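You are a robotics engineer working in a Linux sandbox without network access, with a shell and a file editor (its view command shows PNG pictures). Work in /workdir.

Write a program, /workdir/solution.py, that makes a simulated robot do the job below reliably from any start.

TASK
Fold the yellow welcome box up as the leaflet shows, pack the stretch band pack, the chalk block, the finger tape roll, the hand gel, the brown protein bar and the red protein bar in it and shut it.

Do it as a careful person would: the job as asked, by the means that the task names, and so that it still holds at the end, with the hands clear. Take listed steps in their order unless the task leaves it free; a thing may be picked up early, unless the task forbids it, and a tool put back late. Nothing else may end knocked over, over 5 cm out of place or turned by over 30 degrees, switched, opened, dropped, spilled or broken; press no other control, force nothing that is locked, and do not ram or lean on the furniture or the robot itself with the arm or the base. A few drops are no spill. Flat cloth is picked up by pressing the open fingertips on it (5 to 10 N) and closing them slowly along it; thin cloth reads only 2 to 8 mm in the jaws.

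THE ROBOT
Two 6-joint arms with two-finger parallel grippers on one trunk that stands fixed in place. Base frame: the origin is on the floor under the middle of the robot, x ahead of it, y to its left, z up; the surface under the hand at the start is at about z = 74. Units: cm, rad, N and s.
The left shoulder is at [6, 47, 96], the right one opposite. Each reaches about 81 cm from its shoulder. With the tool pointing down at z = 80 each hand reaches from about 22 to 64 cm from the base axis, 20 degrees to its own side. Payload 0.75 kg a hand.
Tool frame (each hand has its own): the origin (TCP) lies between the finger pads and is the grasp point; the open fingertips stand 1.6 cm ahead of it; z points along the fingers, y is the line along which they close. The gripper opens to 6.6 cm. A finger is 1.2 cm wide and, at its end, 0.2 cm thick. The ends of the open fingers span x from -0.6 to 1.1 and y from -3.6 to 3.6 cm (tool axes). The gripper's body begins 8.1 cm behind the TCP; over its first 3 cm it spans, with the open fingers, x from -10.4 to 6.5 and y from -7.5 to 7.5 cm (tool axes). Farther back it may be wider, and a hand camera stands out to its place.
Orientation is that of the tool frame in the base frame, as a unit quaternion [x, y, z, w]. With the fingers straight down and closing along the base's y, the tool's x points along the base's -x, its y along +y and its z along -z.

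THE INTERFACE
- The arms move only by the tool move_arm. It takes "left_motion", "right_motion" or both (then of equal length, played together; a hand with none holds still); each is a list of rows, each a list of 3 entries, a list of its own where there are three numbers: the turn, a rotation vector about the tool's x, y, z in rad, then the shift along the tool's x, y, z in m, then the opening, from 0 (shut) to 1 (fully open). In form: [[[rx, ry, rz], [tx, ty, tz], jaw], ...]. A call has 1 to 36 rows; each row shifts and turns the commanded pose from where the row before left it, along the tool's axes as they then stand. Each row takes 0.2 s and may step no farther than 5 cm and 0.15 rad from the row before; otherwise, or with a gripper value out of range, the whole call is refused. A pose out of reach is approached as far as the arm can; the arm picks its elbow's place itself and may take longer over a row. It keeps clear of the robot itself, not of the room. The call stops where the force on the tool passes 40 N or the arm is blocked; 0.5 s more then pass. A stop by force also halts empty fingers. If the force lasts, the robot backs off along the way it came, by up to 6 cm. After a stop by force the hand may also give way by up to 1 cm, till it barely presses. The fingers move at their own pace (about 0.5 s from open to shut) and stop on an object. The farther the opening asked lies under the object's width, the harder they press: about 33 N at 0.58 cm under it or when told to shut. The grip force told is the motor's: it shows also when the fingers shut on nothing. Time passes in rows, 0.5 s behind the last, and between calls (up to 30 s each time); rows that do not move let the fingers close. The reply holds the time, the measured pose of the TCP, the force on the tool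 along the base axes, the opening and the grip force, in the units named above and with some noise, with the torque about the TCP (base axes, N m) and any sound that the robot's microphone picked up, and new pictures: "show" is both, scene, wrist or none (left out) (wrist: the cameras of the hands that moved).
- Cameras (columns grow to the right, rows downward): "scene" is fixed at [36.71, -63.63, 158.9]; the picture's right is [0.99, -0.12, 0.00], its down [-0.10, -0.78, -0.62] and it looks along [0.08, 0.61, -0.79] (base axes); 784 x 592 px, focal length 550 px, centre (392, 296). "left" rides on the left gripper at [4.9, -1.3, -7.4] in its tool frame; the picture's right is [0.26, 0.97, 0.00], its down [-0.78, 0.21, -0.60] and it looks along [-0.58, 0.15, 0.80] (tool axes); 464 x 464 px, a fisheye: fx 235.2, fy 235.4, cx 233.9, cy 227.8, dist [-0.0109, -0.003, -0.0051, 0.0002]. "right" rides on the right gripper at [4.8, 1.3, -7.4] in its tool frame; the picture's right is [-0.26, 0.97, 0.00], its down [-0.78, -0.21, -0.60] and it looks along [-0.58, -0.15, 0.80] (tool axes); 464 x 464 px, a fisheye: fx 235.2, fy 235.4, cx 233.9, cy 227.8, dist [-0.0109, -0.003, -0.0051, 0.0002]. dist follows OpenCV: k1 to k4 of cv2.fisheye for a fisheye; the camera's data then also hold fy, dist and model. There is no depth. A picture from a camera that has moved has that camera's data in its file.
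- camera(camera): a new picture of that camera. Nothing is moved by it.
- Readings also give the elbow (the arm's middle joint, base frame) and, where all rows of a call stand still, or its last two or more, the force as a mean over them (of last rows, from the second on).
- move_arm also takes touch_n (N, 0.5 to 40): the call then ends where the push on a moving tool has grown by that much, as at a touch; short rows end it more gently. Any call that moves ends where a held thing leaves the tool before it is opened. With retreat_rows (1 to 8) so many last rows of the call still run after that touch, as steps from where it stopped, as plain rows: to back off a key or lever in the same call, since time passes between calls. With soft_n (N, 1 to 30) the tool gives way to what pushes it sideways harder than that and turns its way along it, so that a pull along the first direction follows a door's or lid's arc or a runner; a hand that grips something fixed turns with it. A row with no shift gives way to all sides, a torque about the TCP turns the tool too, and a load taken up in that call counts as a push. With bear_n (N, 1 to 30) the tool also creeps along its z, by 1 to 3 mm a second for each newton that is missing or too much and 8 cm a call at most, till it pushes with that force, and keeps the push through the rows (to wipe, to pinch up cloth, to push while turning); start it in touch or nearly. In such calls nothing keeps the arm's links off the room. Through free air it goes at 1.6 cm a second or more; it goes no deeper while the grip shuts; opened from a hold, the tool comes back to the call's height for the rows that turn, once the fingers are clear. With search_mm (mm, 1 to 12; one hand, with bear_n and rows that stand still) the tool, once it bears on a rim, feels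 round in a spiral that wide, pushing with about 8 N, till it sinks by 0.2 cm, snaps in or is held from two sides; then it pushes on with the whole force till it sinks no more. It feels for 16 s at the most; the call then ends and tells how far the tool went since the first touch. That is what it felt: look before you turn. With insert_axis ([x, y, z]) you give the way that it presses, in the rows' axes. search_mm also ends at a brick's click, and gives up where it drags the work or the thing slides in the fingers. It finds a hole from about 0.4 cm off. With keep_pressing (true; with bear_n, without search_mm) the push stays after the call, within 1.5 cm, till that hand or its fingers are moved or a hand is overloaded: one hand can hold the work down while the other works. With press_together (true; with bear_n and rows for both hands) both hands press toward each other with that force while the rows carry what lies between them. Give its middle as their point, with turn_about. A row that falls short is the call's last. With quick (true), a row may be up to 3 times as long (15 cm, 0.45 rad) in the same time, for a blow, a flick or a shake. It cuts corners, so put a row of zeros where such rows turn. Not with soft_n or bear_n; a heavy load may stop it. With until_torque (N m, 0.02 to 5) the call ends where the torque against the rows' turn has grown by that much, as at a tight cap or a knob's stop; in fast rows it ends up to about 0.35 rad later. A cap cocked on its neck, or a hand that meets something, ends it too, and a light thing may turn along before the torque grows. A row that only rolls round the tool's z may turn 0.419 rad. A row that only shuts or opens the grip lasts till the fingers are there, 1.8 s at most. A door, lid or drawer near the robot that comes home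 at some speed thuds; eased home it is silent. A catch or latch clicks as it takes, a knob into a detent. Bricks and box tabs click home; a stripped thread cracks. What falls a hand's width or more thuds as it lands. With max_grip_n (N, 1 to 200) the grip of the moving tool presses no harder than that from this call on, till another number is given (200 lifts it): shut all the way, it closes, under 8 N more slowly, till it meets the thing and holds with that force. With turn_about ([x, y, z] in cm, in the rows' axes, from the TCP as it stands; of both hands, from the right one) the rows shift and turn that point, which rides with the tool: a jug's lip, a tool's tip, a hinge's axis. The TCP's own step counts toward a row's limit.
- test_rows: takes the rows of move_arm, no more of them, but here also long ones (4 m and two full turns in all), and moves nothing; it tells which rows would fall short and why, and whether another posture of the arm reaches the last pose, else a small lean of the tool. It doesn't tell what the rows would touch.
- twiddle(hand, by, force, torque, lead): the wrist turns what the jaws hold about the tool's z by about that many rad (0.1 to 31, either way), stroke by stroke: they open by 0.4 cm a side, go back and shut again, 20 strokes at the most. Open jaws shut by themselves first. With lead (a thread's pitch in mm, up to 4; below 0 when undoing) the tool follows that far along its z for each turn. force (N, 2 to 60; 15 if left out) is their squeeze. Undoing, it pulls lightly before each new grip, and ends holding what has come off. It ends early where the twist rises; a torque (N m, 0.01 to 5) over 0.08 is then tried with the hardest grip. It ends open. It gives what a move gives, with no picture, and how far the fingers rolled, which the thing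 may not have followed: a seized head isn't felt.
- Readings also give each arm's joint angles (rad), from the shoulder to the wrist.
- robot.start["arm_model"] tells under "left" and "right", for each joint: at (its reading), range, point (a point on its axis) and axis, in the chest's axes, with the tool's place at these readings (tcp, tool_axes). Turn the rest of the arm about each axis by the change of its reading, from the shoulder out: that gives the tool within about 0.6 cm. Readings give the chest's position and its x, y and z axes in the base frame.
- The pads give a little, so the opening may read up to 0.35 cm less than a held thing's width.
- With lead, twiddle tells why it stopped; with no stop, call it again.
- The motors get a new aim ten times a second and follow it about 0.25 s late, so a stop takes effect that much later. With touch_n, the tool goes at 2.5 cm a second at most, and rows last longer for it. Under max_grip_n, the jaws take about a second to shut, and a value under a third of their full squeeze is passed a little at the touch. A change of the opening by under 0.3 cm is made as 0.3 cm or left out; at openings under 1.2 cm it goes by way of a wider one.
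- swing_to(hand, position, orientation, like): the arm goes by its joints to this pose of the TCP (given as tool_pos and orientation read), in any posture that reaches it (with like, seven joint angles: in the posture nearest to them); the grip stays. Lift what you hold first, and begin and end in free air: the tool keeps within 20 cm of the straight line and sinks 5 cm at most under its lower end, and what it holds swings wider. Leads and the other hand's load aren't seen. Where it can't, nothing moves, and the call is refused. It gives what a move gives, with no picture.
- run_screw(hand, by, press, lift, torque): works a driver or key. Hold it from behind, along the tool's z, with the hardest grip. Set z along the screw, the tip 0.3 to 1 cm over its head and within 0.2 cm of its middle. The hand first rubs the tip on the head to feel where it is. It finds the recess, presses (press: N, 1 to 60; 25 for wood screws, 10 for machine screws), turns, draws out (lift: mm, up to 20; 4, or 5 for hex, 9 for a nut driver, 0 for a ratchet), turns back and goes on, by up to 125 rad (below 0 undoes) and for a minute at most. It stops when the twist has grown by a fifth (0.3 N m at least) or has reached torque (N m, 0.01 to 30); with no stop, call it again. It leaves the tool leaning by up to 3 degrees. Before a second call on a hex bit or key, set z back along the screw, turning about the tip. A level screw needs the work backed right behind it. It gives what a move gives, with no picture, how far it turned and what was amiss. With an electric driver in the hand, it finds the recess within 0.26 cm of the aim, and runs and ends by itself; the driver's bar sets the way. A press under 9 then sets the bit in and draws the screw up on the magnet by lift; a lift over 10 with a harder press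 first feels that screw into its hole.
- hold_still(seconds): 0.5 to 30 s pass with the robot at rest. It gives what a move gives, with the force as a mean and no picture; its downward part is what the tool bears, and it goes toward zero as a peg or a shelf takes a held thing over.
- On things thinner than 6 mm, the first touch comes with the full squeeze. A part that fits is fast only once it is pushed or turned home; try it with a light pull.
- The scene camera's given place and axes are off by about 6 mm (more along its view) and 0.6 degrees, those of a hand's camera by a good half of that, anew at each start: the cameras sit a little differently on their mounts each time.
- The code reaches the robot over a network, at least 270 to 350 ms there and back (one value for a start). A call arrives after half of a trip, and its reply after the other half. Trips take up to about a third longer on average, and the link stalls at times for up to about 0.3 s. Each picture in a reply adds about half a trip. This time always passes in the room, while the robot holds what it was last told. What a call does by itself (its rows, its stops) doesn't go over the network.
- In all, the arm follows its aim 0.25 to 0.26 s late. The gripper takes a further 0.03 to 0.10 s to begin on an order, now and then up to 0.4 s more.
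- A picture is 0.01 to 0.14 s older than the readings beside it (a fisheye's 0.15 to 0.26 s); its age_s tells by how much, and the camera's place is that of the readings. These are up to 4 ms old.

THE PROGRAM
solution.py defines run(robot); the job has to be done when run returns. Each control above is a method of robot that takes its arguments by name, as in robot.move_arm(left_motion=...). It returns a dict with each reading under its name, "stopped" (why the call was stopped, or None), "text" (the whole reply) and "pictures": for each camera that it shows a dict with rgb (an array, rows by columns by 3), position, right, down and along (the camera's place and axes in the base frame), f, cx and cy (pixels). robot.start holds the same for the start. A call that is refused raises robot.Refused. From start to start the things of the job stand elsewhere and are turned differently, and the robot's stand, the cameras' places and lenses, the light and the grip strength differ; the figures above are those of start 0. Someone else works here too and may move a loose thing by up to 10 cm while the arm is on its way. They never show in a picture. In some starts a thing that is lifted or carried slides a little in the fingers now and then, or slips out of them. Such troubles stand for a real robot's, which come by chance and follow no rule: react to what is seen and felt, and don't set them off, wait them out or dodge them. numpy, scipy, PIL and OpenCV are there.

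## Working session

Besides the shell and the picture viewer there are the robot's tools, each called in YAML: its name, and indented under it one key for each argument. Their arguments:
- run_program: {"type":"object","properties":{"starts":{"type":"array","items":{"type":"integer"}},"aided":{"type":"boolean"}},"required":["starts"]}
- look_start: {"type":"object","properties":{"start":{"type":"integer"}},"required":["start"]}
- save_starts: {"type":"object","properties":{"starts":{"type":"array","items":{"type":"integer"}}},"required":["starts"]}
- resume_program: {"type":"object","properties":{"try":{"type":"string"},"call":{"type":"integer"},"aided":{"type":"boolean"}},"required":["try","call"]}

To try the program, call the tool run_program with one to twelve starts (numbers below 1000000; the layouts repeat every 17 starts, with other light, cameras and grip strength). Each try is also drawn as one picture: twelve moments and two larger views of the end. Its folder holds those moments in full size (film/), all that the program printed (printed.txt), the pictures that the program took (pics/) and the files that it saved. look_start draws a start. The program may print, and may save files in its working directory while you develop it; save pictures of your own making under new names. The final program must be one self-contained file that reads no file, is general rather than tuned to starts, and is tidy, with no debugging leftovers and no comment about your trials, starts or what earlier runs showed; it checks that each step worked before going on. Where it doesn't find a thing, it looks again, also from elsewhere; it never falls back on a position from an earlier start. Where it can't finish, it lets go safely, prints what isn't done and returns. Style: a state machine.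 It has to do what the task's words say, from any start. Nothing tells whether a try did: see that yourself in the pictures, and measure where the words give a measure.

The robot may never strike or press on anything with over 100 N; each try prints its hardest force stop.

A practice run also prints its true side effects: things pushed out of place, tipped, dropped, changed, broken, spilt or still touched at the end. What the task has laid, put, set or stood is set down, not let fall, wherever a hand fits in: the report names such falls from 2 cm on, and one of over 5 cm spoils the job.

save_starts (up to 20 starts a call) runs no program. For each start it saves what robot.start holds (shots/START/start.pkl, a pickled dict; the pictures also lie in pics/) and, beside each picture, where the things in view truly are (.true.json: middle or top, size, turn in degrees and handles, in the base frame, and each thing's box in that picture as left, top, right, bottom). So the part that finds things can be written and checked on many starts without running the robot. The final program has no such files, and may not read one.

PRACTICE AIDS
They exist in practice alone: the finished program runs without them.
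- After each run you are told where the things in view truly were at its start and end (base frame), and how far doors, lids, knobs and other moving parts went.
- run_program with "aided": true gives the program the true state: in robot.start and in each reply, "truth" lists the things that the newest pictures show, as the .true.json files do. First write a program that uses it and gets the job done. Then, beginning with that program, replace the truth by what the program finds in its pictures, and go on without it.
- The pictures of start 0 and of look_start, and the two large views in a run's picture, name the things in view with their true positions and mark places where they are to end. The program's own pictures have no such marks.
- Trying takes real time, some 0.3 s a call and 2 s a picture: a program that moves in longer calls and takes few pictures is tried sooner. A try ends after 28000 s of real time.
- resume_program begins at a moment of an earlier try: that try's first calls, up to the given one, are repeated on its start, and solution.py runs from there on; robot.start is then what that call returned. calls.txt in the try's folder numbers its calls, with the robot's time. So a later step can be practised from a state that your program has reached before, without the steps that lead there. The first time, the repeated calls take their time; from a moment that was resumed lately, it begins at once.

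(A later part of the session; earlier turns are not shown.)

```bash
cd /workdir && cat dev/bench.py && cat dev/hands.py
```

```text
class Bench:
    """How the table lies before the robot, and where on it the work is done. Its own x runs away from its near edge.

    The stations give for each fold the arm that makes it, and the card's place (x, y, yaw) at which both hands reach it.
    Where the card needs the room of the things to pack, these wait on strips: an arm, and two ends in the table's axes."""
    NEAR_EDGE, WALL, MIDDLE = 25.5, 96.0, np.array([43.0, -2.5, TABLE])
    LEAFLET_FRONT, LEAFLET_END = 64.0, -19.0

    def __init__(self, turn, origin, stations, strips=(), turning_place=None):
        self.R, self.origin = spin(UP, turn), np.array([*origin, 0.0])
        self.stations = {name: (arm, place) for place, folds in stations.items() for name, arm in folds.items()}
        self.strips = [(arm, *(self.origin + self.R @ (*end, TABLE) for end in ends)) for arm, *ends in strips]
        self.turning_place = turning_place
        self.packing_place = self.stations['back'][1]

    def own(self, points):
        return (points - self.origin) @ self.R

    def bears(self, point):
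        return self.own(point)[0] > self.NEAR_EDGE + 1.5

    def elbow_room(self, body):
        """How far some balls stay from the wall behind the table, and from where the leaflet may stand, leaning back."""
        x, y, z = self.own(body[:, :3]).T
        off_leaflet = np.maximum(self.LEAFLET_FRONT + 0.5 * (z - TABLE) - x, self.LEAFLET_END - y)
        return (np.minimum(off_leaflet, self.WALL - x) - body[:, 3]).min()


SQUARE = Bench(0, (0, 0), {
    (42.5, -5, -18): {'far side': 'right', 'near side': 'left'},
    (40.3, -4.8, 11): {'far back ear': 'right', 'near back ear': 'right', 'far front ear': 'left', 'near front ear': 'left',
                       'front': 'left'},
    (42, 7, -3): {'tuck': 'right', 'far wing': 'right'},
    (43.5, 7.6, 3.5): {'near wing': 'right'},
    (41, 3.5, 0): {'back': 'right'}})
ACROSS_CORNER = Bench(-45, (-0.7, 6.4), {
    (41, -15, -31): {'far side': 'right', 'near side': 'left'},
    (41.3, -11.7, -31): {'far back ear': 'right', 'near back ear': 'right'},
    (36, -14, -35): {'far front ear': 'right', 'near front ear': 'left', 'front': 'left'},
    (45.3, -2.8, -30): {'tuck': 'right'},
    (53.7, -17, -105): {'far wing': 'right', 'near wing': 'left'},
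    (38.2, -2.8, -5): {'back': 'right'}},
    strips=[('right', (68, -29.5), (94, -29.5)), ('left', (29.3, 41), (29.3, 76))], turning_place=(53, -11, -60))
BENCHES = (SQUARE, ACROSS_CORNER)


DIG, THRUST = 10.0, 11.0
ROLLED = ('front', 'rim', 'inner')
ROLLED_UP = dict.fromkeys(ROLLED + ('near side', 'far side', 'near front ear', 'far front ear'), 90.0)
SPRUNG_OPEN = {**ROLLED_UP, 'front': 50.0, 'rim': 42.0, 'inner': 62.0}
HALF_ROLLED = {**SPRUNG_OPEN, 'inner': 18.0}
FINGER_BALL_COUNT = 2 * len(FINGER_BALLS)


class Hands:
    """Both hands and what they know of the box: getting about, looking, sliding the card and holding it down."""

    def __init__(self, robot):
        self.rig = Rig(robot)
        self.left, self.right = self.rig.arms
        self.box = flat_box(40, -8, 0)
        self.holder = self.placed = None
        self.ease = 0.0
        self.take_bench(SQUARE)

    def take_bench(self, bench):
        self.bench = self.left.bench = self.right.bench = bench

    def other(self, arm):
        return self.right if arm is self.left else self.left

    def nearer(self, point):
        """The arm for work at a point; the left one, on the box's open side, gets the middle."""
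        return self.left if point[1] > -7 else self.right

    def move(self, ways, **options):
        if not self.rig.move(ways, **options):
            raise Setback('an arm was stopped')

    def go(self, arm, *way, **options):
        self.move({arm: way}, **options)

    def note_folds(self, folds):
        self.box = self.box.folded(folds)

    def lift(self, arm):
        if arm is self.holder:
            self.holder = None
        self.rig.go(arm, Pose(), above(Pose(*arm.aim, arm.jaw), self.box))
        if arm.lost or np.linalg.norm(arm.p - arm.aim[1]) > 2.5:
            self.rig.swing(arm, arm.R, arm.p + UP * 1.5)

    def travel(self, arm, pose):
        """Go to a pose over the top of everything; the other hand makes room if it is in the way."""
        if arm.lost or arm is self.holder:
            self.lift(arm)
        way, other = way_over(arm, Pose(*arm.aim, arm.jaw), pose, self.box), self.other(arm)
        if gap_between(balls(arm, way[1:]), balls(other, [Pose(*other.aim, other.jaw)])) < 0.7:
            self.park(other)
        self.go(arm, *way, turn=0.14)
        if np.linalg.norm(arm.p - pose.p) > 1.6:
            arm.lost = True
            raise Setback(f'the {arm.name} hand is not where it was sent')

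    def park(self, arm):
        p = np.array([33, self.bench.packing_place[1] + (28.5 if arm is self.left else -35.5), TABLE + 20])
        if np.linalg.norm(arm.aim[1] - p) > 1:
            self.travel(arm, Pose(tool_axes(-UP, x=-level(p - arm.kin.shoulder)), p, FULL_OPENING))

    def sight_blank(self, arm):
        """Fits of the flat blank in pictures from several postures, for the calibration."""
        self.park(self.other(arm))
        side, shots, mounts = np.sign(arm.kin.shoulder[1]), [], []
        middle = next((v for v in range(-6, 12) if self.box(0, v)[0] > STAND_FRONT + 14), 12)
        for (u, v, z), lean, bank, roll in (((0, 5, 15), 10, 0, 0), ((-8, 2, 11), 0, 15, 60),
                                            ((6, 8, 12), 30, -15, -50), ((8, -6, 11), 35, 10, 30)):
            p = self.box(u, middle + v * side, z)
            away = level(p - arm.kin.shoulder)
            R = spin(away, bank * side) @ tool_axes(leaning(away, lean), x=-away) @ spin(UP, roll * side)
            beyond = np.linalg.norm(p - R[:, 2] * WRIST - arm.kin.shoulder) - ARM_REACH + 2.5
            self.travel(arm, Pose(R, p - away * max(beyond, 0), FULL_OPENING))
            picture = self.rig.picture(arm)
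            shots.append((View(picture), arm.told[0], arm.q_now))
            mounts.append(find_mount(picture, arm))
        arm.camera_shift = np.median([mount for mount in mounts if mount is not None] or [np.zeros(3)], 0)
        sightings = []
        for view, R, q in shots:
            view.eye = view.eye + R @ arm.camera_shift
            starts = [self.box, *self.box.around(), search_box(view, self.box, 4.5, 5)]
            seen, agreement, covariance = max((fit_outline(view, start, LOOSE) for start in starts), key=lambda fit: fit[1])
            if agreement > 0.8:
                sightings.append((arm, q, seen, covariance))
        if len(sightings) < 3:
            raise Setback(f'the {arm.name} camera does not find the blank')
        arm.table_tint = table_tint([view for view, _, _ in shots], self.box)
        return sightings

    def calibrate(self):
        for arm in self.rig.arms:
            arm.offset, arm.camera_turn = np.zeros(6), np.eye(3)
            arm.read(self.rig.reply)
            arm.rebase()
        self.box = calibrate(self.rig.arms, self.sight_blank(self.left) + self.sight_blank(self.right), self.box)
        for arm in self.rig.arms:
            arm.read(self.rig.reply)
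            arm.rebase()

    def view(self, arm):
        return arm.view(self.rig.picture(arm))

    def view_down(self, arm, point, height=13):
        """A picture from over a point of the table."""
        away = level(point - arm.kin.shoulder)

        def poses(lean, back):
            return [Pose(tool_axes(leaning(away, lean), x=-away), point + UP * height + away * (4 - back), FULL_OPENING)]
        options = product(range(10, 50, 5), (0, 4, 8, 12))
        option = choose(lambda lean, back: lean / 100 + back / 10, candidates(arm, options, poses, self.box))
        self.travel(arm, poses(*option)[0])
        return self.view(arm)

    def locate(self, view, folds=(), shapes=({},)):
        """Bring the box's place and these folds up to date from a picture; tells how far the box has moved.

        Where the box may have one of several shapes, the one that fits best is taken."""
        def fitted(box):
            slack = {name: 4 for name, angle in box.folds.items() if angle > 3}
            if 3 < box.folds['front'] < 80:
                slack.update(front=10, inner=15)
            bent, agreement, _ = fit_outline(view, box, slack=slack | dict.fromkeys(folds, 25))
            for name in folds:
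                box = box.folded({name: measure_fold(view, bent.folded({name: box.folds[name]}), name)})
                bent = bent.folded({name: box.folds[name]})
            if folds:
                bent, agreement, _ = fit_outline(view, bent, reaches=(10, 7, 5, 4), slack=slack | dict.fromkeys(folds, 4))
            return agreement, flat_box(*bent.p[:2], bent.yaw, box.folds)

        def rating(fit):
            return fit[0] - np.linalg.norm(fit[1].p - self.box.p) / 20
        agreement, box = max((fitted(self.box.folded(shape)) for shape in shapes), key=rating)
        if agreement < 0.75:
            found = [search_box(view, self.box.folded(shape), 12, 30) for shape in shapes]
            better, elsewhere = max(map(fitted, found), key=rating)
            if better < 0.85:
                better, elsewhere = max((better, elsewhere), *map(fitted, elsewhere.around()), key=rating)
            if better > agreement + 0.15:
                agreement, box = better, elsewhere
        if agreement < 0.45:
            raise Setback('the box is not seen as expected')
        moved = max(np.linalg.norm(box(u, v) - self.box(u, v)) for u, v in product((-10, 10), (-8, 8)))
        self.box = box
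        return moved

    def survey(self, arm, u, v, folds=(), shapes=({},)):
        self.locate(self.view_down(arm, self.box(u, v)), folds, shapes)

    def confirm(self, arm):
        """A last look before the hand goes to work."""
        if self.locate(self.view(arm)) > 2.0:
            raise Setback('the box has moved')

    def pressing(self, arm, point, lean, roll, bank=0.0, force=0.0):
        away = level(point - arm.kin.shoulder)
        R = spin(away, bank) @ tool_axes(leaning(away, lean), x=-away) @ spin(UP, roll)
        return touching(R, point, force=-UP * force)

    def drag(self, goal, spots, traction):
        """Slide the card to a goal with fingertips on it, at spots {arm: (u, v)}.

        The card follows only a share {arm: traction} of a finger's way, so the fingers go farther. Gives the shares found."""
        start = self.box
        turn = (goal.yaw - start.yaw + 180) % 360 - 180
        ways, tracks = {}, {}
        for arm, spot in spots.items():
            shift = goal(*spot) - start(*spot)
            slip = unit(shift) * min(np.linalg.norm(shift) * (1 / traction[arm] - 1) + 0.15, 6.0)
            tracks[arm] = track = [flat_box(*(start.p + (goal.p - start.p) * t)[:2], start.yaw + turn * t)(*spot, CARD)
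                                   + slip * (t - 0.5) for t in np.linspace(0, 1, 9)]

            def poses(lean, roll, k=0):
                return [self.pressing(arm, track[k], lean, roll)]
            option = choose(lambda lean, roll: lean / 200 - min(0, margins(arm, poses(lean, roll, -1), goal).min() - 1),
                            candidates(arm, product(range(10, 41, 5), (-30, 0, 30)), poses, start))
            first = poses(*option)[0]
            ways[arm] = [first] + [touching(first.R, point - UP * 0.1, force=unit(shift) * 4.5 * (k > 0) - UP * 9)
                                   for k, point in enumerate(track)]
            self.travel(arm, above(first, start))
        watcher = list(spots)[-1]
        self.confirm(watcher)
        self.move({arm: [raised(way[0], 1.0)] for arm, way in ways.items()})
        self.move({arm: way[:2] for arm, way in ways.items()}, step=0.6)
        self.move({arm: [pose._replace(p=pose.p + UP * np.clip(arm.p[2] - way[0].p[2], -0.3, 0.3)) for pose in way[2:]]
                   for arm, way in ways.items()}, step=2.0)
        self.box = goal
        lifted = {arm: raised(Pose(arm.aim[0], arm.p, 0.0), 1.0) for arm in ways}
        self.move({arm: [pose, above(pose, self.box)] for arm, pose in lifted.items()})
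        self.survey(watcher, 0, -14 if watcher is self.right else 0)
        strokes = {arm: track[-1] - track[0] for arm, track in tracks.items()}
        return {arm: np.clip(((self.box(*spots[arm]) - start(*spots[arm])) @ stroke + 3 * traction[arm]) / (stroke @ stroke + 3), 0.4, 1)
                for arm, stroke in strokes.items()}

    def straddle(self, arm, wall, height, goals=()):
        """Set the open jaws astride a wall; gives their poses for when the box is at some goals."""
        spot = (0, 8.3, height) if wall == 'front' else (10.5, 3, height)

        def poses(lean):
            R = self.box.R.T @ Hinge(self.box, wall).tool(arm, 0, lean)[0]
            return [with_tip_at(box.R @ R, 3.4, 0, box(*spot)) for box in (self.box, *goals)]
        option = choose(lambda lean: lean / 20, candidates(arm, product(range(0, 36, 5)), poses, self.box, skip=PANELS))
        self.travel(arm, above(poses(*option)[0], self.box))
        self.confirm(arm)
        start, *ends = poses(*option)
        self.go(arm, above(start, self.box))
        self.rig.settle(arm)
        self.go(arm, start, step=1.5)
        return ends

    def haul(self, goal):
        """Slide the box to a goal, held by its front wall or, where that is out of reach, by its far side."""
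        goals = [flat_box(*self.bench.turning_place)] if self.bench.turning_place and abs(goal.yaw - self.box.yaw) > 50 else []
        goals.append(goal)
        try:
            arm, way, thinnest = self.left, self.straddle(self.left, 'front', 3.8, goals), 0.55
        except OutOfReach:
            arm, way, thinnest = self.right, self.straddle(self.right, 'far side', 3.8, goals), 0.1
        self.go(arm, Pose(jaw=0.0), rest=3, max_grip_n=20)
        if arm.opening < thinnest:
            raise Setback('the jaws miss the wall')
        self.go(arm, *[pose._replace(jaw=0.0) for pose in way], step=1.2, turn=0.05, rest=1)
        self.box = goal
        self.go(arm, Pose(jaw=3.4), rest=2, max_grip_n=200)
        self.lift(arm)
        self.survey(arm, 0, 2)

    def lies_near(self, place, slack):
        return np.linalg.norm(self.box.p[:2] - place[:2]) < slack and abs(self.box.yaw - place[2]) < 2.5 * slack

    def place(self, place):
        """Bring the card to a place (x, y, yaw) on the table, unless it lies there."""
        x, y, yaw = place
        spots = {self.left: (0, -5 * (self.box.folds['rim'] > 25)) if self.box.folds['front'] > 10 else (-2, 12), self.right: (0, -22)}
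        if self.box.folds['inner'] < 80 and any(apart(self.box(*spot), arm.kin.shoulder) > 70 for arm, spot in spots.items()):
            arm = min(spots, key=lambda arm: apart(self.box(*spots[arm]), arm.kin.shoulder))
            spot = (0, -5) if self.box(0, -5)[0] > STAND_FRONT + 8 else (0, 5)
            self.drag(flat_box(x, y, self.box.yaw, self.box.folds), {arm: spot}, {arm: 0.97})
< truncated lines 288-389 >
...= 'front' else [name], 0.0))
        hinge = Hinge(self.box, name)
        first_hinge, first_peak = (Hinge(self.box, 'rim'), 43) if name == 'front' else (Hinge(self.box, name), 36)

        def poses(*option, count):
            return self.sweep_poses(arm, name, peak, *option, count)

        def all_poses(*option, count):
            first, *rest = poses(*option, count=count)
            return [first] + [self.edge_pose(arm, first_hinge, *option, first_peak)] * flat + rest

        def dislike(along, tilt, lean, flip):
            return alongs.index(along) / 10 + abs(tilt - slant) / 20 + lean / 100 - flip / 10

        def unease(point, along, *_):
            edge, lift = hinge.point(along, hinge.width, 0), hinge.torque(90, 0) / hinge.width
            centre = self.box.own((point * hold - edge * lift) / (hold - lift))
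            tipping = (PANELS[panel].normals @ centre[:2] - PANELS[panel].offsets).max()
            return abs((point - edge) @ hinge.axis) / 12 + max(0, tipping + 0.7)
        option = self.set_to_work(arm, product(alongs, (slant, 15), range(0, 46, 5), (1, -1)), all_poses, carried_by(name),
                                  dislike, panel, unease, hold)
        felt = np.zeros(3)
        if flat:
            first_hinge = Hinge(self.box, 'rim' if name == 'front' else name)
            felt = self.start_flap(arm, first_hinge, option, first_peak)
            self.note_folds({name: np.degrees(0.9 / hinge.width)} | ({'inner': 18} if name == 'front' else {}))
        way = [pose._replace(p=pose.p + felt) for pose in poses(*option, count=15)]
        self.go(arm, way[0], step=1.5)
        arm.relieve(17)
        self.go(arm, *way[1:], step=0.8)
        if press:
            self.go(arm, Pose(load=arm.load * (1 + press / np.linalg.norm(arm.load[:3]))))
        if dwell:
            self.rig.wait(dwell)
        self.note_folds({name: max(self.box.folds[name], rest_after(peak))})
        self.go(arm, *[raised(pose, 0.3) for pose in poses(*option, count=5)[:0:-1]], step=1.5)
        self.lift(arm)

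    def ear_poses(self, name, angles, z, flip):
        """Poses in which the jaws hold an ear by its top edge as it goes round its upright hinge."""
        hinge = Hinge(self.box.folded({PANELS[name].parent: 88}), name)
        return [with_tip_at(tool_axes(z, y=hinge.radial(angle + 90) * flip), 0.0, 0, hinge.point(0, 3.6, angle) + UP * 1.1)
                for angle in angles]

    def turn_ear(self, arm, name, peak):
        rest = self.box.folds[name]
        away = Hinge(self.box, name).middle - arm.kin.shoulder

        def poses(lean, flip, count):
            way = self.ear_poses(name, np.linspace(rest, peak, count), leaning(away, lean), flip)
            return [way[0]._replace(jaw=4.5)] + way
        lean, flip = self.set_to_work(arm, product(range(0, 16, 5), (-1, 1)), poses, carried_by(PANELS[name].parent),
                                      lambda lean, flip: lean / 12, 'base',
                                      lambda point, *_: np.linalg.norm(point - self.box.p) / 20, 28)
        way = poses(lean, flip, count=13)
        self.go(arm, way[0], step=2)
        self.grip_card(arm, way[1], name)
        self.go(arm, *way[2:], step=1.0)
        self.rig.wait(10)
        self.note_folds({name: rest_after(peak)})
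        back = self.ear_poses(name, np.linspace(peak, rest_after(peak), 6), leaning(away, lean), flip)
        self.go(arm, *back, back[-1]._replace(jaw=3.0), rest=2, step=1.5, max_grip_n=200)
        self.lift(arm)

    def grip_card(self, arm, pose, name):
        self.go(arm, pose, rest=3, max_grip_n=20)
        if not 0.1 < arm.opening < 0.8:
            raise Setback(f'the jaws miss the {name}')

    def roll_pose(self, arm, along, lean, total, thrust):
        """The inner finger stands the front wall up and rolls the inner wall over, the outer one behind the wall.

        It pushes close to the rim, so that the first of the rim's two creases takes its share of the bend."""
        front, rest = Hinge(self.box, 'front'), self.box.folds['front']
        wall = min(total, 90)
        box = self.box.folded({'front': wall, 'rim': min(total - wall, 90), 'inner': max(total - wall - 90, 0)})
        hinge, angle = Hinge(box, 'inner'), box.folds['inner']
        R, outer = front.tool(arm, -np.interp(total, (120, 175), (32, 0)), lean)
        radius = np.interp(total, (50, 85, 130, 205, 243), (3.7, 0.3, 0.9, 0.9, 3.7))
        point, push = hinge.point(along, radius, angle, CARD / 2), hinge.radial(angle + 90)
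        tip = tip_against(R, -outer, point, push, hinge.radial(angle), np.interp(total, (50, 80), (1.6, 0)))
        span = (front.middle - tip) @ front.out + np.interp(total, (170, 215), (1.3, 0.25))
        force = (-front.out * thrust * np.interp(total, (min(rest, 85), 91, 115), (0, 0.4, 1))
                 - UP * np.interp(total, (100, 130, 180, 205, 243), (0, 5, 10.5, 11.5, 8)))
        return with_tip_at(R, np.clip(span, 0, FULL_OPENING), -outer, tip, force)

    def stand_up_poses(self, arm, along, lean):
        """Poses in which the outer finger stands up a front wall that has been rolled once and has sprung open."""
        front, poses = Hinge(self.box, 'front'), []
        for angle, tilt, jaw in ((32, 45, 6.6), (50, 45, 6.6), (65, 40, 6.6), (80, 30, 6.0), (91, 25, 4.9), (91, 12, 4.7)):
            R, outer = front.tool(arm, -tilt, lean)
            poses.append(with_tip_at(R, jaw, outer, front.point(along, 4.3, angle, 0.3), front.radial(angle + 90) * 3 * (angle > 50)))
        return poses

    def roll_front(self, arm):
        """Roll the front wall over the ears till its tabs catch in their slots.

        A first, firm stroke gives the rim its set. That pushes the ears in, so the hand eases off before it goes on."""
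        def poses(along, lean, count):
            if self.box.folds['inner'] > 45:
                return self.stand_up_poses(arm, along, lean)
            return ([self.roll_pose(arm, along, lean, total, 5) for total in np.linspace(self.box.folds['front'] - 8, 180, count)]
                    + [self.roll_pose(arm, along, lean, *how) for how in ((160, 0), (140, -1), (155, 0.4), (170, 0.4), (185, 0.4))])
        option = self.set_to_work(arm, product((0, -2, 2), range(0, 21, 5)), poses, carried_by('front'),
                                  lambda along, lean: abs(along) / 10 + lean / 100, 'base',
                                  lambda point, along, _: np.abs((point - self.box(along, 0)) @ self.box.R) @ [1 / 8, 1 / 25, 0], 31)
        first, *way = poses(*option, count=20)
        self.go(arm, first)
        self.go(arm, *way, *[self.roll_pose(arm, *option, total, 0.4) for total in (197, 208)], step=0.9)
        if arm.held_up > 1.3:
            raise Setback('the inner wall does not go down')
        self.lift(self.other(arm))
        self.rig.go(arm, *[self.roll_pose(arm, *option, total, 0) for total in (217, 225, 234, 243)], step=0.9)
        self.clamp_front(arm)

    def clamp_front(self, arm):
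        """With the jaws astride the front wall: squeeze the inner wall upright, and let it slip down in an ever lighter grip."""
        hinge = Hinge(self.box, 'front')
        self.note_folds(ROLLED_UP)
        for _ in range(8):
            arm.rebase()
            tip = arm.p + arm.R[:, 2] * 1.6
            p = arm.p + hinge.out * ((hinge.middle - tip) @ hinge.out - 0.33) + UP * (TABLE + 1.3 - tip[2])
            self.rig.go(arm, Pose(p=p, jaw=arm.opening + 0.35 * (arm.jaw == 0), load=np.r_[-UP * 12, 0, 0, 0]), rest=2, step=0.4)
            arm.rebase()
            self.rig.go(arm, Pose(jaw=0.0), rest=6, max_grip_n=200)
            if arm.opening < 1.0:
                break
        arm.rebase()
        for grip, push in ((15, 20), (9, 15), (6, 12)):
            self.rig.go(arm, Pose(load=np.r_[-UP * push, 0, 0, 0]), rest=4, max_grip_n=grip)
        self.rig.go(arm, Pose(), Pose(jaw=FULL_OPENING), rest=1, max_grip_n=200)
        self.lift(arm)

    def clamp_again(self, arm):
        self.straddle(arm, 'front', 2.0)
        self.clamp_front(arm)

    def rim_pose(self, arm, force=0.0):
        """The pose in which the shut fingertips lie across the rim of the front wall."""
        away = 2 * level(self.box(0, 8) - arm.kin.shoulder) - self.box.R[:, 1] * np.sign(arm.kin.shoulder[1])
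        R = tool_axes(leaning(away, 5), x=-away)
        return with_tip_at(R, 0.0, 0, self.box(0, 8.1, 5.85), leaning(away, 2.5) * force)

    def press_rim(self, arm):
        """Press on the rim, so that the tabs go home."""
        self.travel(arm, above(self.rim_pose(arm), self.box))
        self.confirm(arm)
        pose = self.rim_pose(arm)
        self.go(arm, raised(pose, 1.2))
        self.rig.settle(arm)
        self.rig.go(arm, pose, self.rim_pose(arm, 22), step=0.5, rest=3)
        self.rig.go(arm, pose, raised(pose, 3))
        self.lift(arm)

    def pinch_poses(self, arm, angles, along, lean):
        """Poses in which the jaws hold the tuck flap as the lid and back wall rise by these angles."""
        poses = []
        for angle in angles:
            lid = min(angle * 0.6, 17)
            box = self.box.folded({'back': angle - lid * 0.75, 'lid': lid})
            R, _ = Hinge(box.folded({'back': 0}), 'lid').tool(arm, angle + box.folds['tuck'] - 90, lean)
            poses.append(with_tip_at(R, 0.0, 0, Hinge(box, 'tuck').point(along, 2.6, box.folds['tuck'])))
        return poses

    def lid_poses(self, arm, states):
        """Poses in which the shut fingers push on the lid's outside, for back wall and lid angles and depths from its edge."""
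        away = level(level(self.box(0, -10) - arm.kin.shoulder) + self.box.R[:, 1])
        poses = []
        for back, lid, depth in states:
            R = tool_axes(leaning(away, np.interp(back + lid, (40, 120), (35, 46))), x=-away)
            hinge = Hinge(self.box.folded({'back': back}), 'lid')
            point, push = hinge.point(0, hinge.width - depth, lid, CARD / 2), hinge.radial(lid + 90)
            tips = [tip_against(R, finger, point, push, hinge.radial(lid), depth) for finger in (-1, 1)]
            poses.append(with_tip_at(R, 0.0, 0, min(tips, key=lambda tip: tip @ push), push))
        return poses

    def behind(self, pose, distance):
        return Pose(pose.R, pose.p - self.box.R[:, 1] * distance, pose.jaw)

    def raise_back(self, arm):
        """Lift the lid by its tuck flap till a finger fits under it, then push it on till the back wall stands."""
        def pinch(along, lean, count):
            way = self.pinch_poses(arm, np.linspace(0, 64, count), along, lean)
            return [way[0]._replace(jaw=5.0)] + way
        option = self.set_to_work(arm, product((0, 3), range(0, 31, 10)), pinch, carried_by('back'),
                                  lambda along, lean: along / 10 + lean / 100, 'base',
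                                  lambda point, *_: np.linalg.norm(point - self.box(0, 3)) / 8, 16,
                                  self.box.folded({'back': 90, 'lid': 22}))
        if self.box.folds['back'] < 12:
            way = pinch(*option, count=9)
            self.go(arm, way[0]._replace(p=way[0].p - way[0].R[:, 2] * 4), way[0], step=2)
            self.grip_card(arm, way[1], 'tuck flap')
            self.go(arm, *way[2:], step=1.5)
            self.go(arm, *way[8:3:-1], way[4]._replace(jaw=5.0), rest=2, max_grip_n=200)
            self.note_folds({'back': 18, 'lid': 0})
            self.lift(arm)
        way = self.lid_poses(arm, [(10, 0, 1), (20, 2, 1.5), (30, 5, 2.5), (45, 8, 3.5), (60, 10, 6), (75, 12, 8), (88, 13, 8), (90, 17, 8)])
        self.travel(arm, self.behind(way[0], 6))
        self.go(arm, *way, step=1.5)
        self.rig.wait(3)
        self.note_folds({'back': 45, 'lid': 0})
        self.go(arm, *way[:1:-1], self.behind(way[2], 7), step=2.5)

    def brace_pose(self, end, height):
        """The pose in which the open fingertips touch the front (1) or back (-1) wall from outside."""
        outward = self.box.R[:, 1] * end
        R = tool_axes(leaning(-outward, 47), x=outward)
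        return Pose(R, self.box(0, end * 8.8, height) - R @ np.array([-0.1, 0, 1.6]), FULL_OPENING)

    def corner_pose(self, lid, tuck, push=0.0, hover=0.0):
        """The pose in which one fingertip lies on the lid and the other on the tuck flap, astride their crease."""
        hinge = Hinge(self.box.folded({'back': 90, 'lid': lid}), 'tuck')
        upper, lower = hinge.point(0, -2.6, 0, CARD / 2 + hover), hinge.point(0, 2.6, tuck, CARD / 2)
        R = tool_axes(np.cross(unit(upper - lower), hinge.axis), x=-self.box.R[:, 0])
        force = hinge.radial(tuck + 90) * push + hinge.up * (hover < 0.5)
        return Pose(R, (upper + lower) / 2 - R @ lowest_corner(R), np.linalg.norm(upper - lower), np.r_[force, 0, 0, 0])

    def tuck_lid_in(self, front, rear):
        """One hand brings the lid over; the other takes it by its corner and leads the tuck flap in behind the front wall."""
        self.travel(front, self.behind(raised(self.brace_pose(1, 3.2), 6), -2))
        self.confirm(front)
        brace = self.brace_pose(1, 3.2)
        self.go(front, self.behind(brace, -1), self.behind(brace, -0.1), step=1.5)
        low = min(self.box.folds['back'] - 10, 28)
        way = self.lid_poses(rear, [(low, 0, 2.5), (45, 8, 3.5), (60, 18, 5), (75, 28, 6), (86, 38, 7), (90, 48, 7), (90, 55, 8), (90, 61, 8)])
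        self.travel(rear, self.behind(way[0], 6))
        self.note_folds({'back': 90, 'lid': 61})
        self.go(rear, *way, step=1.5)
        tuck = self.box.folds['tuck']
        corner = self.corner_pose(62, tuck, hover=0.8)
        self.go(front, self.behind(raised(brace, 3), -5), self.behind(raised(corner, 3), -9), self.behind(raised(corner, 3), -2))
        self.go(front, corner, self.corner_pose(65, tuck + 4, 0.5, 0.3), step=1)
        brace = self.brace_pose(-1, 1.5)
        self.go(rear, self.behind(raised(way[-1], 2), 6), self.behind(raised(brace, 5), 5), self.behind(brace, 2))
        self.go(rear, brace, step=0.7)
        states = [(66, 90, 2.5), (67, 112, 5), (73, 112, 5), (79, 112, 5), (81, 85, 0)]
        way = [self.corner_pose(*state) for state in states]
        self.go(front, *way, self.behind(raised(way[-1], 1), -2), self.behind(raised(way[-1], 5), -3), step=0.6)
        self.note_folds({'back': 88, 'lid': 83, 'tuck': 90})
        self.go(rear, self.behind(brace, 3), self.behind(raised(brace, 9), 7))

    def press_lid(self, arm):
        """Press the lid down with one finger till the other one rests on the front wall; tells whether it got there."""
        def pose(force=0.0):
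            return touching(tool_axes(-UP, x=-self.box.R[:, 0]), self.box(0, 6.7, 5.8), 3.0, force=-UP * force)
        self.travel(arm, above(pose(), self.box))
        self.go(arm, raised(pose(), 2.6))
        self.go(arm, pose(), pose(8), step=0.6, rest=2)
        down = arm.held_up < 0.9
        self.note_folds({'back': 88, 'lid': 92})
        self.lift(arm)
        return down
```

```bash
cd /workdir && sed -n 228,348p dev/hands.py
```

```text
        self.lift(arm)
        self.survey(arm, 0, 2)

    def lies_near(self, place, slack):
        return np.linalg.norm(self.box.p[:2] - place[:2]) < slack and abs(self.box.yaw - place[2]) < 2.5 * slack

    def place(self, place):
        """Bring the card to a place (x, y, yaw) on the table, unless it lies there."""
        x, y, yaw = place
        spots = {self.left: (0, -5 * (self.box.folds['rim'] > 25)) if self.box.folds['front'] > 10 else (-2, 12), self.right: (0, -22)}
        if self.box.folds['inner'] < 80 and any(apart(self.box(*spot), arm.kin.shoulder) > 70 for arm, spot in spots.items()):
            arm = min(spots, key=lambda arm: apart(self.box(*spots[arm]), arm.kin.shoulder))
            spot = (0, -5) if self.box(0, -5)[0] > STAND_FRONT + 8 else (0, 5)
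            self.drag(flat_box(x, y, self.box.yaw, self.box.folds), {arm: spot}, {arm: 0.97})
        turning = abs(self.box.yaw - yaw) * 0.3 / max(np.linalg.norm(self.box.p[:2] - [x, y]), 1)
        traction = dict.fromkeys(spots, np.interp(turning, (0, 1), (0.97, 0.68)))
        for slack in (1.8 if place == self.placed else 1.0, 0.9, 1.0, 1.2, 1.5, 2.0):
            if self.lies_near(place, slack):
                self.placed = place
                return
            if slack < 2.0 and self.box.folds['inner'] > 80:
                self.haul(flat_box(x, y, yaw, self.box.folds))
            elif slack < 2.0:
                traction = self.drag(flat_box(x, y, yaw, self.box.folds), spots, traction)
        raise Setback('the card does not slide to its place')

    def set_to_work(self, arm, options, poses, skip, dislike, panel, unease, force, later=None):
        """Bring a hand over the start of its work, and press a flat panel down with the other where unease(point) is least."""
        other, force = self.other(arm), force - self.ease
        corners = PANELS[panel].outline
        spots = product(*[np.linspace(low + 1.9, high - 1.9, 8) for low, high in zip(corners.min(0), corners.max(0))])
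        points = list(filter(self.bench.bears, (self.box(*spot, CARD) for spot in spots)))
        works = candidates(arm, options, lambda *option: poses(*option, count=6), self.box, skip=skip)
        works = sorted((work for work in works if work.spare > TOO_TIGHT),
                       key=lambda work: dislike(*work.option) - min(work.spare, ENOUGH))[:24]
        uneases = {(work.option, k): unease(point, *work.option) for work in works for k, point in enumerate(points)}
        likely = sorted(range(len(points)), key=lambda k: min((uneases[work.option, k] for work in works), default=0)
                        + max(0, np.linalg.norm((points[k] - other.kin.shoulder)[:2]) - 67) / 3)[:21]

        def hold(k, lean, roll, bank, push=0.0):
            return self.pressing(other, points[k] - UP * 0.1 * (push > 0), lean, roll, bank, push)

        def cost(*values):
            option, (k, lean, roll, bank) = values[:-4], values[-4:]
            return dislike(*option) + uneases[option, k] + lean / 200 + 0.5 * (lean > 40) + abs(roll) / 500 + abs(bank) / 100
        holds = candidates(other, product(likely, range(10, 48, 6), range(-90, 91, 30), (-15, 0, 15)),
                           lambda *option: [hold(*option, force)], later or self.box)
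        values = choose(cost, works, holds)
        option, grip = values[:-4], values[-4:]
        self.travel(arm, above(poses(*option, count=6)[0], self.box))
        self.travel(other, raised(hold(*grip), 0.8))
        pressed = self.rig.go(other, hold(*grip), hold(*grip, force - 9), step=0.5, rest=1)
        missing = np.clip(force - np.linalg.norm(other.force), -5, 10)
        if not (pressed and self.rig.go(other, hold(*grip, force - 9 + missing))):
            self.ease = min(self.ease + 2, 6)
            raise Setback('the holding hand was stopped')
        self.holder = other
        self.confirm(arm)
        return option


class Folder(Hands):
    """The folds."""

    def edge_pose(self, arm, hinge, along, tilt, lean, flip, angle, push=0.0, outside=0.0, down=0.0):
        """The outer fingertip against a flap's edge. It turns with the flap, for it slips off at a slant of 45 degrees."""
        R, outer = hinge.tool(arm, -min(tilt, 37 - angle), lean, flip)
        lift = hinge.radial(angle + 90) * hinge.torque(angle, 0) / hinge.width * (push > 0)
        force = lift - hinge.radial(angle) * push - UP * down
        return touching(R, hinge.point(along, hinge.width + outside, angle, CARD / 2), FULL_OPENING, outer, force)

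    def start_flap(self, arm, hinge, option, peak):
        """Raise a flat flap by friction, with a fingertip pushed hard against its edge, till the crease takes a set.

        Gives how far from its expected place the edge was felt."""
        def pose(*how):
            return self.edge_pose(arm, hinge, *option, *how)
        self.go(arm, raised(pose(0, 0, 1.0), 0.7))
        self.rig.settle(arm, 0.3, 1)
        self.go(arm, pose(0, 0, 1.0, 4), step=0.7, rest=1)
        arm.relieve(17)
        felt = UP * np.clip(arm.held_up, -0.5, 0.25)
        hinge.middle = hinge.middle + felt
        self.go(arm, pose(0, 5, -0.1, 1.5), step=0.6, rest=1)
        farther = hinge.out * np.clip((arm.p - pose(0).p) @ hinge.out, -0.4, 0.3)
        hinge.middle, felt = hinge.middle + farther, felt + farther
        holding = Pose(load=self.holder.load)
        bracing = Pose(load=holding.load + np.r_[hinge.out * THRUST * 0.3, 0, 0, 0])
        self.move({arm: [pose(0, 0, 0.5, 3), pose(0, 0, 0.5, DIG), pose(0, THRUST, 0, DIG)],
                   self.holder: [holding] * 3 + [bracing]}, step=0.7)
        self.go(arm, *[pose(angle, THRUST) for angle in np.linspace(4, peak, 5)], step=1.2)
        self.move({arm: [pose(22, THRUST / 2), pose(12, 0, 1.2)], self.holder: [holding]}, step=0.8)
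        return felt

    def sweep_poses(self, arm, name, peak, along, tilt, lean, flip, count):
        """Poses in which the outer finger's pad gets under a flap's raised edge and takes it over to a peak angle."""
        hinge, rest = Hinge(self.box, name), self.box.folds[name]
        R, outer = hinge.tool(arm, -tilt, lean, flip)
        flush = 88 - tilt
        first = min(hinge.width * np.sin(np.radians(min(rest, 90))), 1.7)
        poses = []
        for angle in np.linspace(rest, peak, count):
            depth = max(first, np.interp(angle, (30, flush), (0.0, 1.7)))
            tip = hinge.point(along, hinge.width, angle, CARD / 2) - hinge.radial(max(angle, flush)) * depth
            push = hinge.radial(angle + 90) * hinge.torque(angle, rest) / (hinge.width - depth * (angle > flush))
            thrust = -hinge.radial(angle) * np.interp(angle, (30, 60), (4, 0)) - UP * 3 * (tip[2] < TABLE + 0.3)
            poses.append(touching(R, tip, FULL_OPENING, outer, push + thrust))
        return [Pose(R, poses[0].p + hinge.out * 1.2, FULL_OPENING, poses[0].load * [0, 0, 1, 0, 0, 0])] + poses

    def fold_flap(self, arm, name, alongs, panel, peak, hold=31, press=0, dwell=0, slant=10):
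        """Fold a flap about its level hinge to a peak angle, from which it springs back part of the way.

        The front wall is started at its rim, where two creases share the bend."""
        flat = bool(self.box.folds[name] < 20)
        if flat:
            self.note_folds(dict.fromkeys(ROLLED if name == 'front' else [name], 0.0))
        hinge = Hinge(self.box, name)
        first_hinge, first_peak = (Hinge(self.box, 'rim'), 43) if name == 'front' else (Hinge(self.box, name), 36)

        def poses(*option, count):
            return self.sweep_poses(arm, name, peak, *option, count)
```

```bash
cd /workdir && cat dev/job.py && cat dev/plan.py
```

```text
TRIES, SETBACKS = 5, 25


class Job:
    """The state machine: each state does one step, checks it, and gives the state that follows."""

    def __init__(self, robot):
        self.robot = robot
        self.hands = Packer(robot)
        self.left, self.right = self.hands.left, self.hands.right
        self.state = self.find_blank
        self.peaks = {'far side': 153, 'near side': 153, 'front': 100, 'tuck': 112, 'far wing': 155, 'near wing': 156}
        self.calibrated = self.locked = False
        self.unsure = None

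    @property
    def folds(self):
        return self.hands.box.folds

    def run(self):
        in_a_row = in_all = 0
        while self.state:
            try:
                if in_a_row:
                    self.recover()
                self.state, in_a_row = self.state(), 0
            except (Setback, self.robot.Refused, ValueError, cv2.error) as trouble:
                in_a_row, in_all = in_a_row + 1, in_all + 1
                print(f'{self.state.__name__}: {trouble}')
                if in_a_row >= TRIES or in_all == SETBACKS:
                    self.state = None if self.state == self.give_up else self.give_up
                    in_a_row = TRIES - 2

    def let_go(self):
        hands = self.hands
        if hands.set_down:
            hands.rig.go(hands.set_down[0], Pose(jaw=0.0), rest=3)
            hands.put_down()
        for arm in sorted(hands.rig.arms, key=lambda arm: arm is hands.holder):
            if arm.jaw < 1 and arm.opening > 0.1:
                hands.rig.go(arm, Pose(jaw=3.0), rest=2, max_grip_n=200)
            hands.lift(arm)

    def recover(self):
        """Get both hands clear and look afresh."""
        hands = self.hands
        self.let_go()
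        hands.overviews.clear()
        hands.placed = None
        if self.calibrated and self.state != self.give_up:
            hands.survey(*(self.unsure or (hands.nearer(hands.box(0, 6)), 0, 2)))

    def go_to_station(self, name):
        """Bring the card to the place for a fold; gives the arm that makes it."""
        arm, place = self.hands.bench.stations[name]
        self.hands.place(place)
        return getattr(self, arm)

    def find_blank(self):
        hands = self.hands
        view = View(self.robot.camera(camera='scene')['pictures']['scene'])
        found = search_box(view, flat_box(40, -8, 0), 27, 180)
        box, agreement, _ = fit_outline(view, found, (2, 2, 0.3, 0.01, 0.01, 0.15), (12, 9, 7, 5, 4, 4))
        if agreement < 0.45:
            hands.park(self.left)
            hands.park(self.right)
            raise Setback('the blank is not to be seen')
        hands.box = flat_box(*box.p[:2], box.yaw)
        hands.take_bench(min(BENCHES, key=lambda bench: apart(bench.own(box.p), Bench.MIDDLE)))
        return self.calibrate

    def calibrate(self):
        try:
            self.hands.calibrate()
        except Setback:
            self.find_blank()
            raise
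        self.calibrated = True
        return self.clear_bench if self.hands.bench.strips else self.crease_sides

    def clear_bench(self):
        """Put the things out of the card's way, in the reverse order of packing."""
        hands = self.hands
        for thing in reversed(THINGS):
            if thing not in hands.waiting:
                hands.put_aside(thing, *hands.seek(thing))
                return self.clear_bench
        hands.overviews.clear()
        return self.crease_sides

    def crease(self, name, alongs, panel, wanted, seen_from, **how):
        """Fold a flap and see that it stays folded far enough; if not, the next try takes it farther."""
        arm = self.go_to_station(name)
        self.unsure = (arm, *seen_from, [name])
        self.hands.fold_flap(arm, name, alongs, panel, self.peaks[name], **how)
        self.hands.survey(*self.unsure)
        if self.folds[name] < wanted:
            self.peaks[name] += min((wanted + 3 - self.folds[name]) * 1.3, 8) * (self.folds[name] > wanted - 25)
            raise Setback(f'the {name} springs back too far')
        self.unsure = None

    def crease_sides(self):
        for name, u in (('far side', 4), ('near side', -4)):
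            if self.folds[name] < 79:
                self.crease(name, [3, 5, 0], 'base', 79, (u, 0), press=6, dwell=10)
                return self.crease_sides
        return self.turn_ears

    def turn_ears(self):
        for name in self.hands.bench.stations:
            if name.endswith(' ear') and self.folds[name] < 80:
                arm = self.go_to_station(name)
                self.unsure = (arm, 0, 0, [name])
                self.hands.turn_ear(arm, name, 150)
                self.hands.locate(self.hands.view(arm), [name])
                if self.folds[name] < 80:
                    raise Setback(f'the {name} is not turned in')
                self.unsure = None
                return self.turn_ears
        return self.raise_front

    def raise_front(self):
        self.crease('front', [0, 2, -2], 'base', 25, (0, 8), slant=20)
        return self.roll_front

    def roll_front(self):
        if self.folds['front'] < 25:
            return self.raise_front
        if self.folds['front'] < 80:
            self.unsure = (self.left, 0, 6, ['front'], [dict(self.folds), ROLLED_UP, SPRUNG_OPEN, HALF_ROLLED])
            if not self.hands.lies_near(self.hands.bench.stations['front'][1], 3.5):
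                self.go_to_station('front')
            self.hands.roll_front(self.left)
            self.hands.survey(*self.unsure)
            if self.folds['front'] < 80:
                raise Setback('the front wall springs open again')
        return self.lock_front

    def lock_front(self):
        """The tabs click home in their slots; till they have, the rim is pressed and the wall squeezed."""
        hands = self.hands
        if self.folds['front'] < 80:
            return self.roll_front
        hands.note_folds(ROLLED_UP)
        for step in (hands.press_rim, hands.clamp_again, hands.press_rim):
            if hands.rig.clicks < 2:
                step(self.left)
        if hands.rig.clicks < 2:
            raise Setback('the front wall is not locked')
        self.locked, self.unsure = True, None
        return self.crease_lid_flaps

    def crease_lid_flaps(self):
        for name, alongs, wanted, seen_from, hold, dwell in (('tuck', [3, 5, 1], 55, (0, -26), 32, 3),
                                                             ('far wing', [-1.8, 0], 88, (3, -22), 28, 10),
                                                             ('near wing', [1.8, 0], 88, (-3, -22), 28, 10)):
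            if self.folds[name] < wanted:
                self.crease(name, alongs, 'lid', wanted, seen_from, hold=hold, dwell=dwell)
                return self.crease_lid_flaps
        return self.raise_back

    def raise_back(self):
        hands = self.hands
        if self.folds['back'] < 12:
            hands.place(hands.bench.packing_place)
        self.unsure = (self.left, 0, 0, ['back'])
        hands.raise_back(self.right)
        hands.park(self.right)
        hands.survey(*self.unsure)
        if self.folds['back'] < 25:
            raise Setback('the back wall does not stay up')
        self.unsure = None
        return self.pack

    def pack(self):
        hands = self.hands
        for thing in THINGS:
            if thing not in hands.packed:
                lying, views = hands.seek(thing)
                if hands.make_room(thing, lying):
                    lying, views = hands.seek(thing)
                arm = hands.nearer(lying.p)
                hands.carry(arm, thing, lying, hands.choose_grasp(arm, thing, lying, views))
                if not hands.is_packed(arm, thing):
                    raise Setback(f'the {thing.name} does not lie at its place in the box')
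                hands.packed.append(thing)
                return self.pack
        return self.shut_lid

    def shut_lid(self):
        hands = self.hands
        self.unsure = (self.left, 0, 3, ['back', 'lid', 'back', 'lid'])
        if self.folds['lid'] < 5:
            hands.survey(self.left, 0, 2, ['back'])
        if self.folds['back'] + self.folds['lid'] < 160:
            hands.place(hands.bench.packing_place)
            hands.tuck_lid_in(self.left, self.right)
        down = hands.press_lid(self.left)
        hands.rig.wait(5)
        hands.survey(*self.unsure)
        if not down or self.folds['back'] + self.folds['lid'] < 175:
            raise Setback('the lid does not stay shut')
        return self.finish

    def finish(self):
        self.hands.park(self.left)
        self.hands.park(self.right)
        print('The box is folded, packed and shut.')

    def give_up(self):
        missing = [thing.name for thing in THINGS if thing not in self.hands.packed]
        print('Not done:', '; '.join(['the box is not folded up'] * (not self.locked)
                                     + [f'the {name} is not packed' for name in missing] + ['the lid is not shut']))
        self.hands.park(self.left)
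        self.hands.park(self.right)


def run(robot):
    Job(robot).run()


ARM_REACH = 60.2
WRIST = 20.0
ENOUGH, TOO_TIGHT = 1.5, -0.6
FINGER_BALLS = np.array([[0.3, 0.4, 0.0, 0.7], [0.2, 0.9, -1.6, 1.2], [0, 1.4, -3.7, 1.8], [0, 1.6, -6.0, 2.2]])
BODY_BALLS = np.array([[0, y, -8.9, 2.7] for y in (-5.7, -2.9, 0, 2.9, 5.7)]
                      + [[4.9, 0, -8.3, 2.5], [-5, 0, -12.3, 2.3], [-8.2, 0, -11, 3.1],
                         [0, 0, -13, 3.8], [0, 0, -17, 3.4], [0, 0, -WRIST, 3.7]])
TIP_BALLS = 4
BEHIND_BOX = 14.0


def balls(arm, poses):
    """Balls (x, y, z, radius) that wrap the hand and forearm in each pose; those at the fingertips come first."""
    out = []
    for R, p, jaw, _ in poses:
        finger = FINGER_BALLS + [0, jaw / 2, 0, 0]
        hand = np.vstack([np.stack([finger, finger * [1, -1, 1, 1]], 1).reshape(-1, 4), BODY_BALLS])
        hand[:, :3] = hand[:, :3] @ R.T + p
        span = hand[-1, :3] - arm.kin.shoulder
        rise = np.sqrt(max(ARM_REACH ** 2 - span @ span, 0)) / 2
        toward_elbow = unit(UP * rise - span / 2)
        out.append(np.vstack([hand] + [np.r_[hand[-1, :3] + toward_elbow * d, 3.2] for d in (6, 12, 18)]))
    return np.array(out)


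def gap_between(a, b):
    a, b = a.reshape(-1, 4), b.reshape(-1, 4)
    return (np.linalg.norm(a[:, None, :3] - b[:, :3], axis=-1) - a[:, None, 3] - b[:, 3]).min()


def gap_to_box(body, box, skip=()):
    body, gap = body.reshape(-1, 4), np.inf
    for name, (R, t) in box.frames.items():
        panel = PANELS[name]
        if name not in skip and box.heights[name] > TABLE + 0.8:
            own = (body[:, :3] - t) @ R
            beside = (own[:, :2] @ panel.normals.T - panel.offsets).max(1).clip(0)
            gap = min(gap, (np.hypot(beside, own[:, 2] - CARD / 2) - body[:, 3]).min() - CARD / 2)
    return gap


def upper_part(body):
    return body[:, TIP_BALLS:].reshape(-1, 4)


def elbow_room(arm, pose):
    return arm.bench.elbow_room(upper_part(balls(arm, [pose])))


def margins(arm, poses, box, skip=(), leeway=0.0):
    """What is to spare, in cm, in reach and toward the table, the robot's stand, the leaflet and the box."""
    body = balls(arm, poses)
    upper = upper_part(body)
    wrists = np.array([p - R[:, 2] * WRIST for R, p, _, _ in poses])
    off_stand = np.hypot((upper[:, 0] - STAND_FRONT).clip(0), (upper[:, 2] - STAND_TOP).clip(0))
    return np.array([(ARM_REACH - np.linalg.norm(wrists - arm.kin.shoulder, axis=1).max() - 1.0) * 0.7,
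                     (upper[:, 2] - upper[:, 3]).min() - TABLE,
                     (off_stand - upper[:, 3]).min(),
                     arm.bench.elbow_room(upper) + leeway,
                     gap_to_box(body, box, skip)])


def followable(arm, poses):
    q = arm.kin.solve(*poses[0][:2])[0]
    for R, p, _, load in poses:
        q, miss = arm.kin.inverse(R, p, q)
        if miss > 0.02 or q[1] + max(arm.give(q, load)[1], 0.02) > 1.16 or q[4] < 0.22 or abs(q[5]) > 2.98:
            return False
    return True


class Candidate:
    """One way for an arm to do something; its poses are worked out and checked only when asked for."""

    def __init__(self, arm, option, poses_of, box, limits):
        self.arm, self.option, self.poses_of, self.box, self.limits = arm, option, poses_of, box, limits

    @cached_property
    def poses(self):
        return self.poses_of(*self.option)

    @cached_property
    def spare(self):
        ends = self.poses[::max(1, len(self.poses) - 1)]
        approach = [above(pose, self.box, part) for pose in ends for part in (0.25, 0.6)]
        return margins(self.arm, self.poses + approach, self.box, **self.limits).min()

    @cached_property
    def body(self):
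        return balls(self.arm, self.poses + [above(pose, self.box) for pose in self.poses])

    @cached_property
    def followable(self):
        return followable(self.arm, self.poses)


def candidates(arm, options, poses_of, box, **limits):
    return [Candidate(arm, option, poses_of, box, limits) for option in options]


def choose(dislike, *groups):
    """One candidate from each group: the least disliked ones that leave enough room, to each other as well."""
    best, best_rating = None, -np.inf
    rated = [(dislike(*(value for one in team for value in one.option)), team) for team in product(*groups)]
    for cost, team in sorted(rated, key=lambda entry: entry[0]):
        needed = max(best_rating + cost, TOO_TIGHT)
        if needed >= ENOUGH:
            break
        if all(one.spare > needed for one in team):
            spare = min([one.spare for one in team] + [gap_between(a.body, b.body) - 1.5 for a, b in combinations(team, 2)])
            if spare > needed and all(one.followable for one in team):
                best, best_rating = team, min(spare, ENOUGH) - cost
    if best is None:
        raise OutOfReach('a place is out of reach')
    return [value for one in best for value in one.option]


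def above(pose, box, part=1.0, top=0.0):
    """The pose drawn up, and a little back along the fingers, till they clear the box and a height."""
    lowest = min((pose.p + pose.R @ lowest_corner(pose.R, y))[2] for y in (-3.3, 3.3))
    rise = max(0.0, max(TABLE + 6, box.top, top) + 2.5 - lowest) * part
    slant = pose.R[:, 2] * [1, 1, 0]
    return Pose(pose.R, pose.p + (UP - slant * min(1.0, 0.3 / max(np.linalg.norm(slant), 1e-6))) * rise, pose.jaw)


def way_over(arm, first, last, box):
    """Poses that lead over the box from one pose to another, drawn in toward the shoulder where the leaflet is in the way."""
    over_lid = (box.own(first.p)[1] < -BEHIND_BOX) != (box.own(last.p)[1] < -BEHIND_BOX)
    top = max(box.heights.values()) * over_lid
    start, goal = above(first, box, top=top), above(last, box, top=top)
    q0, q1 = arm.kin.inverse(start.R, start.p, arm.q)[0], arm.kin.solve(goal.R, goal.p)[0]
    least = min(1.0, elbow_room(arm, start), elbow_room(arm, goal)) - 0.5

    def stages(spacing):
        return [above(Pose(*arm.kin.forward(q0 + (q1 - q0) * t), last.jaw), box, top=top)
                for t in np.linspace(0, 1, 3 + int(np.abs(q1 - q0).max() / spacing))[1:-1]]

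    def drawn_in(pose):
        while elbow_room(arm, pose) < least and apart(pose.p, arm.kin.shoulder) > 23:
            pose = pose._replace(p=pose.p - level(pose.p - arm.kin.shoulder) + UP * (pose.p[2] < STAND_TOP + 5))
        return pose
    clear = all(elbow_room(arm, pose) >= least for pose in stages(0.09))
    return [start, *(stages(0.27) if clear else map(drawn_in, stages(0.09))), goal, last]


class Hinge:
    """A panel's hinge as it lies in the room: out points along the unfolded panel, up the way it folds."""

    def __init__(self, box, name):
        panel = PANELS[name]
        R, t = box.frames[panel.parent]
        self.middle, self.axis, self.out, self.up = R @ panel.pivot + t, R @ panel.axis, R @ panel.out, R @ UP
        self.width = {'front': 11.2, 'rim': 6.0}.get(name, panel.width)
        self.length = np.ptp(panel.outline @ panel.axis[:2])

    def radial(self, degrees):
        return spin(self.axis, degrees) @ self.out

    def point(self, along, radius, degrees, behind=0.0):
        """A point beside the panel's back when it is folded by so many degrees."""
        return self.middle + self.axis * along + self.radial(degrees) * radius - self.radial(degrees + 90) * behind

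    def tool(self, arm, tilt, lean, flip=1):
        """Jaws across a level hinge, leant along it away from the shoulder and tilted about it; and the outer finger."""
        away = self.axis * np.sign(self.axis @ (self.middle - arm.kin.shoulder))
        R = spin(self.axis, tilt) @ tool_axes(leaning(away, lean), x=-away * flip)
        return R, np.sign(R[:, 1] @ self.out)

    def torque(self, degrees, rest):
        """About what the crease resists with, in N cm."""
        return CREASE_TORQUE * self.length * np.clip((degrees - rest) / (18 + 0.6 * max(rest, 0)), 0, 1)


CREASE_TORQUE = 1.1


def rest_after(peak):
    return 0.63 * (peak - 10)


FINGER_TIP = np.array([[-0.1, 0.0, 1.6], [0.95, 0.0, 1.6], [0.95, 0.2, 1.6], [-0.1, 0.2, 1.6]])
FINGER_TAPER = np.array([[-0.3, 0.0, -1], [0.14, 0.0, -1], [0.14, 0.5, -1], [-0.3, 0.5, -1]])


def tip_against(R, finger, point, push, edgeward, depth):
    """Where a fingertip's middle lies when the finger, so deep inside a panel's free edge, pushes on it at a point."""
    mirror = np.array([1, finger, 1])
    corners = ((FINGER_TIP - FINGER_TIP.mean(0)) * mirror) @ R.T
    taper = (FINGER_TAPER * mirror) @ R.T
    hull = np.vstack([corners, corners + taper * (depth / (taper @ edgeward).clip(0.6))[:, None]])
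    return point - push * (hull @ push).max()


def with_tip_at(R, jaw, finger, tip, force=(0, 0, 0)):
    reach = R @ ((FINGER_TIP.mean(0) + [0, jaw / 2, 0]) * [1, finger, 1])
    return Pose(R, tip - reach, float(jaw), np.r_[force, np.cross(reach, force)])
```

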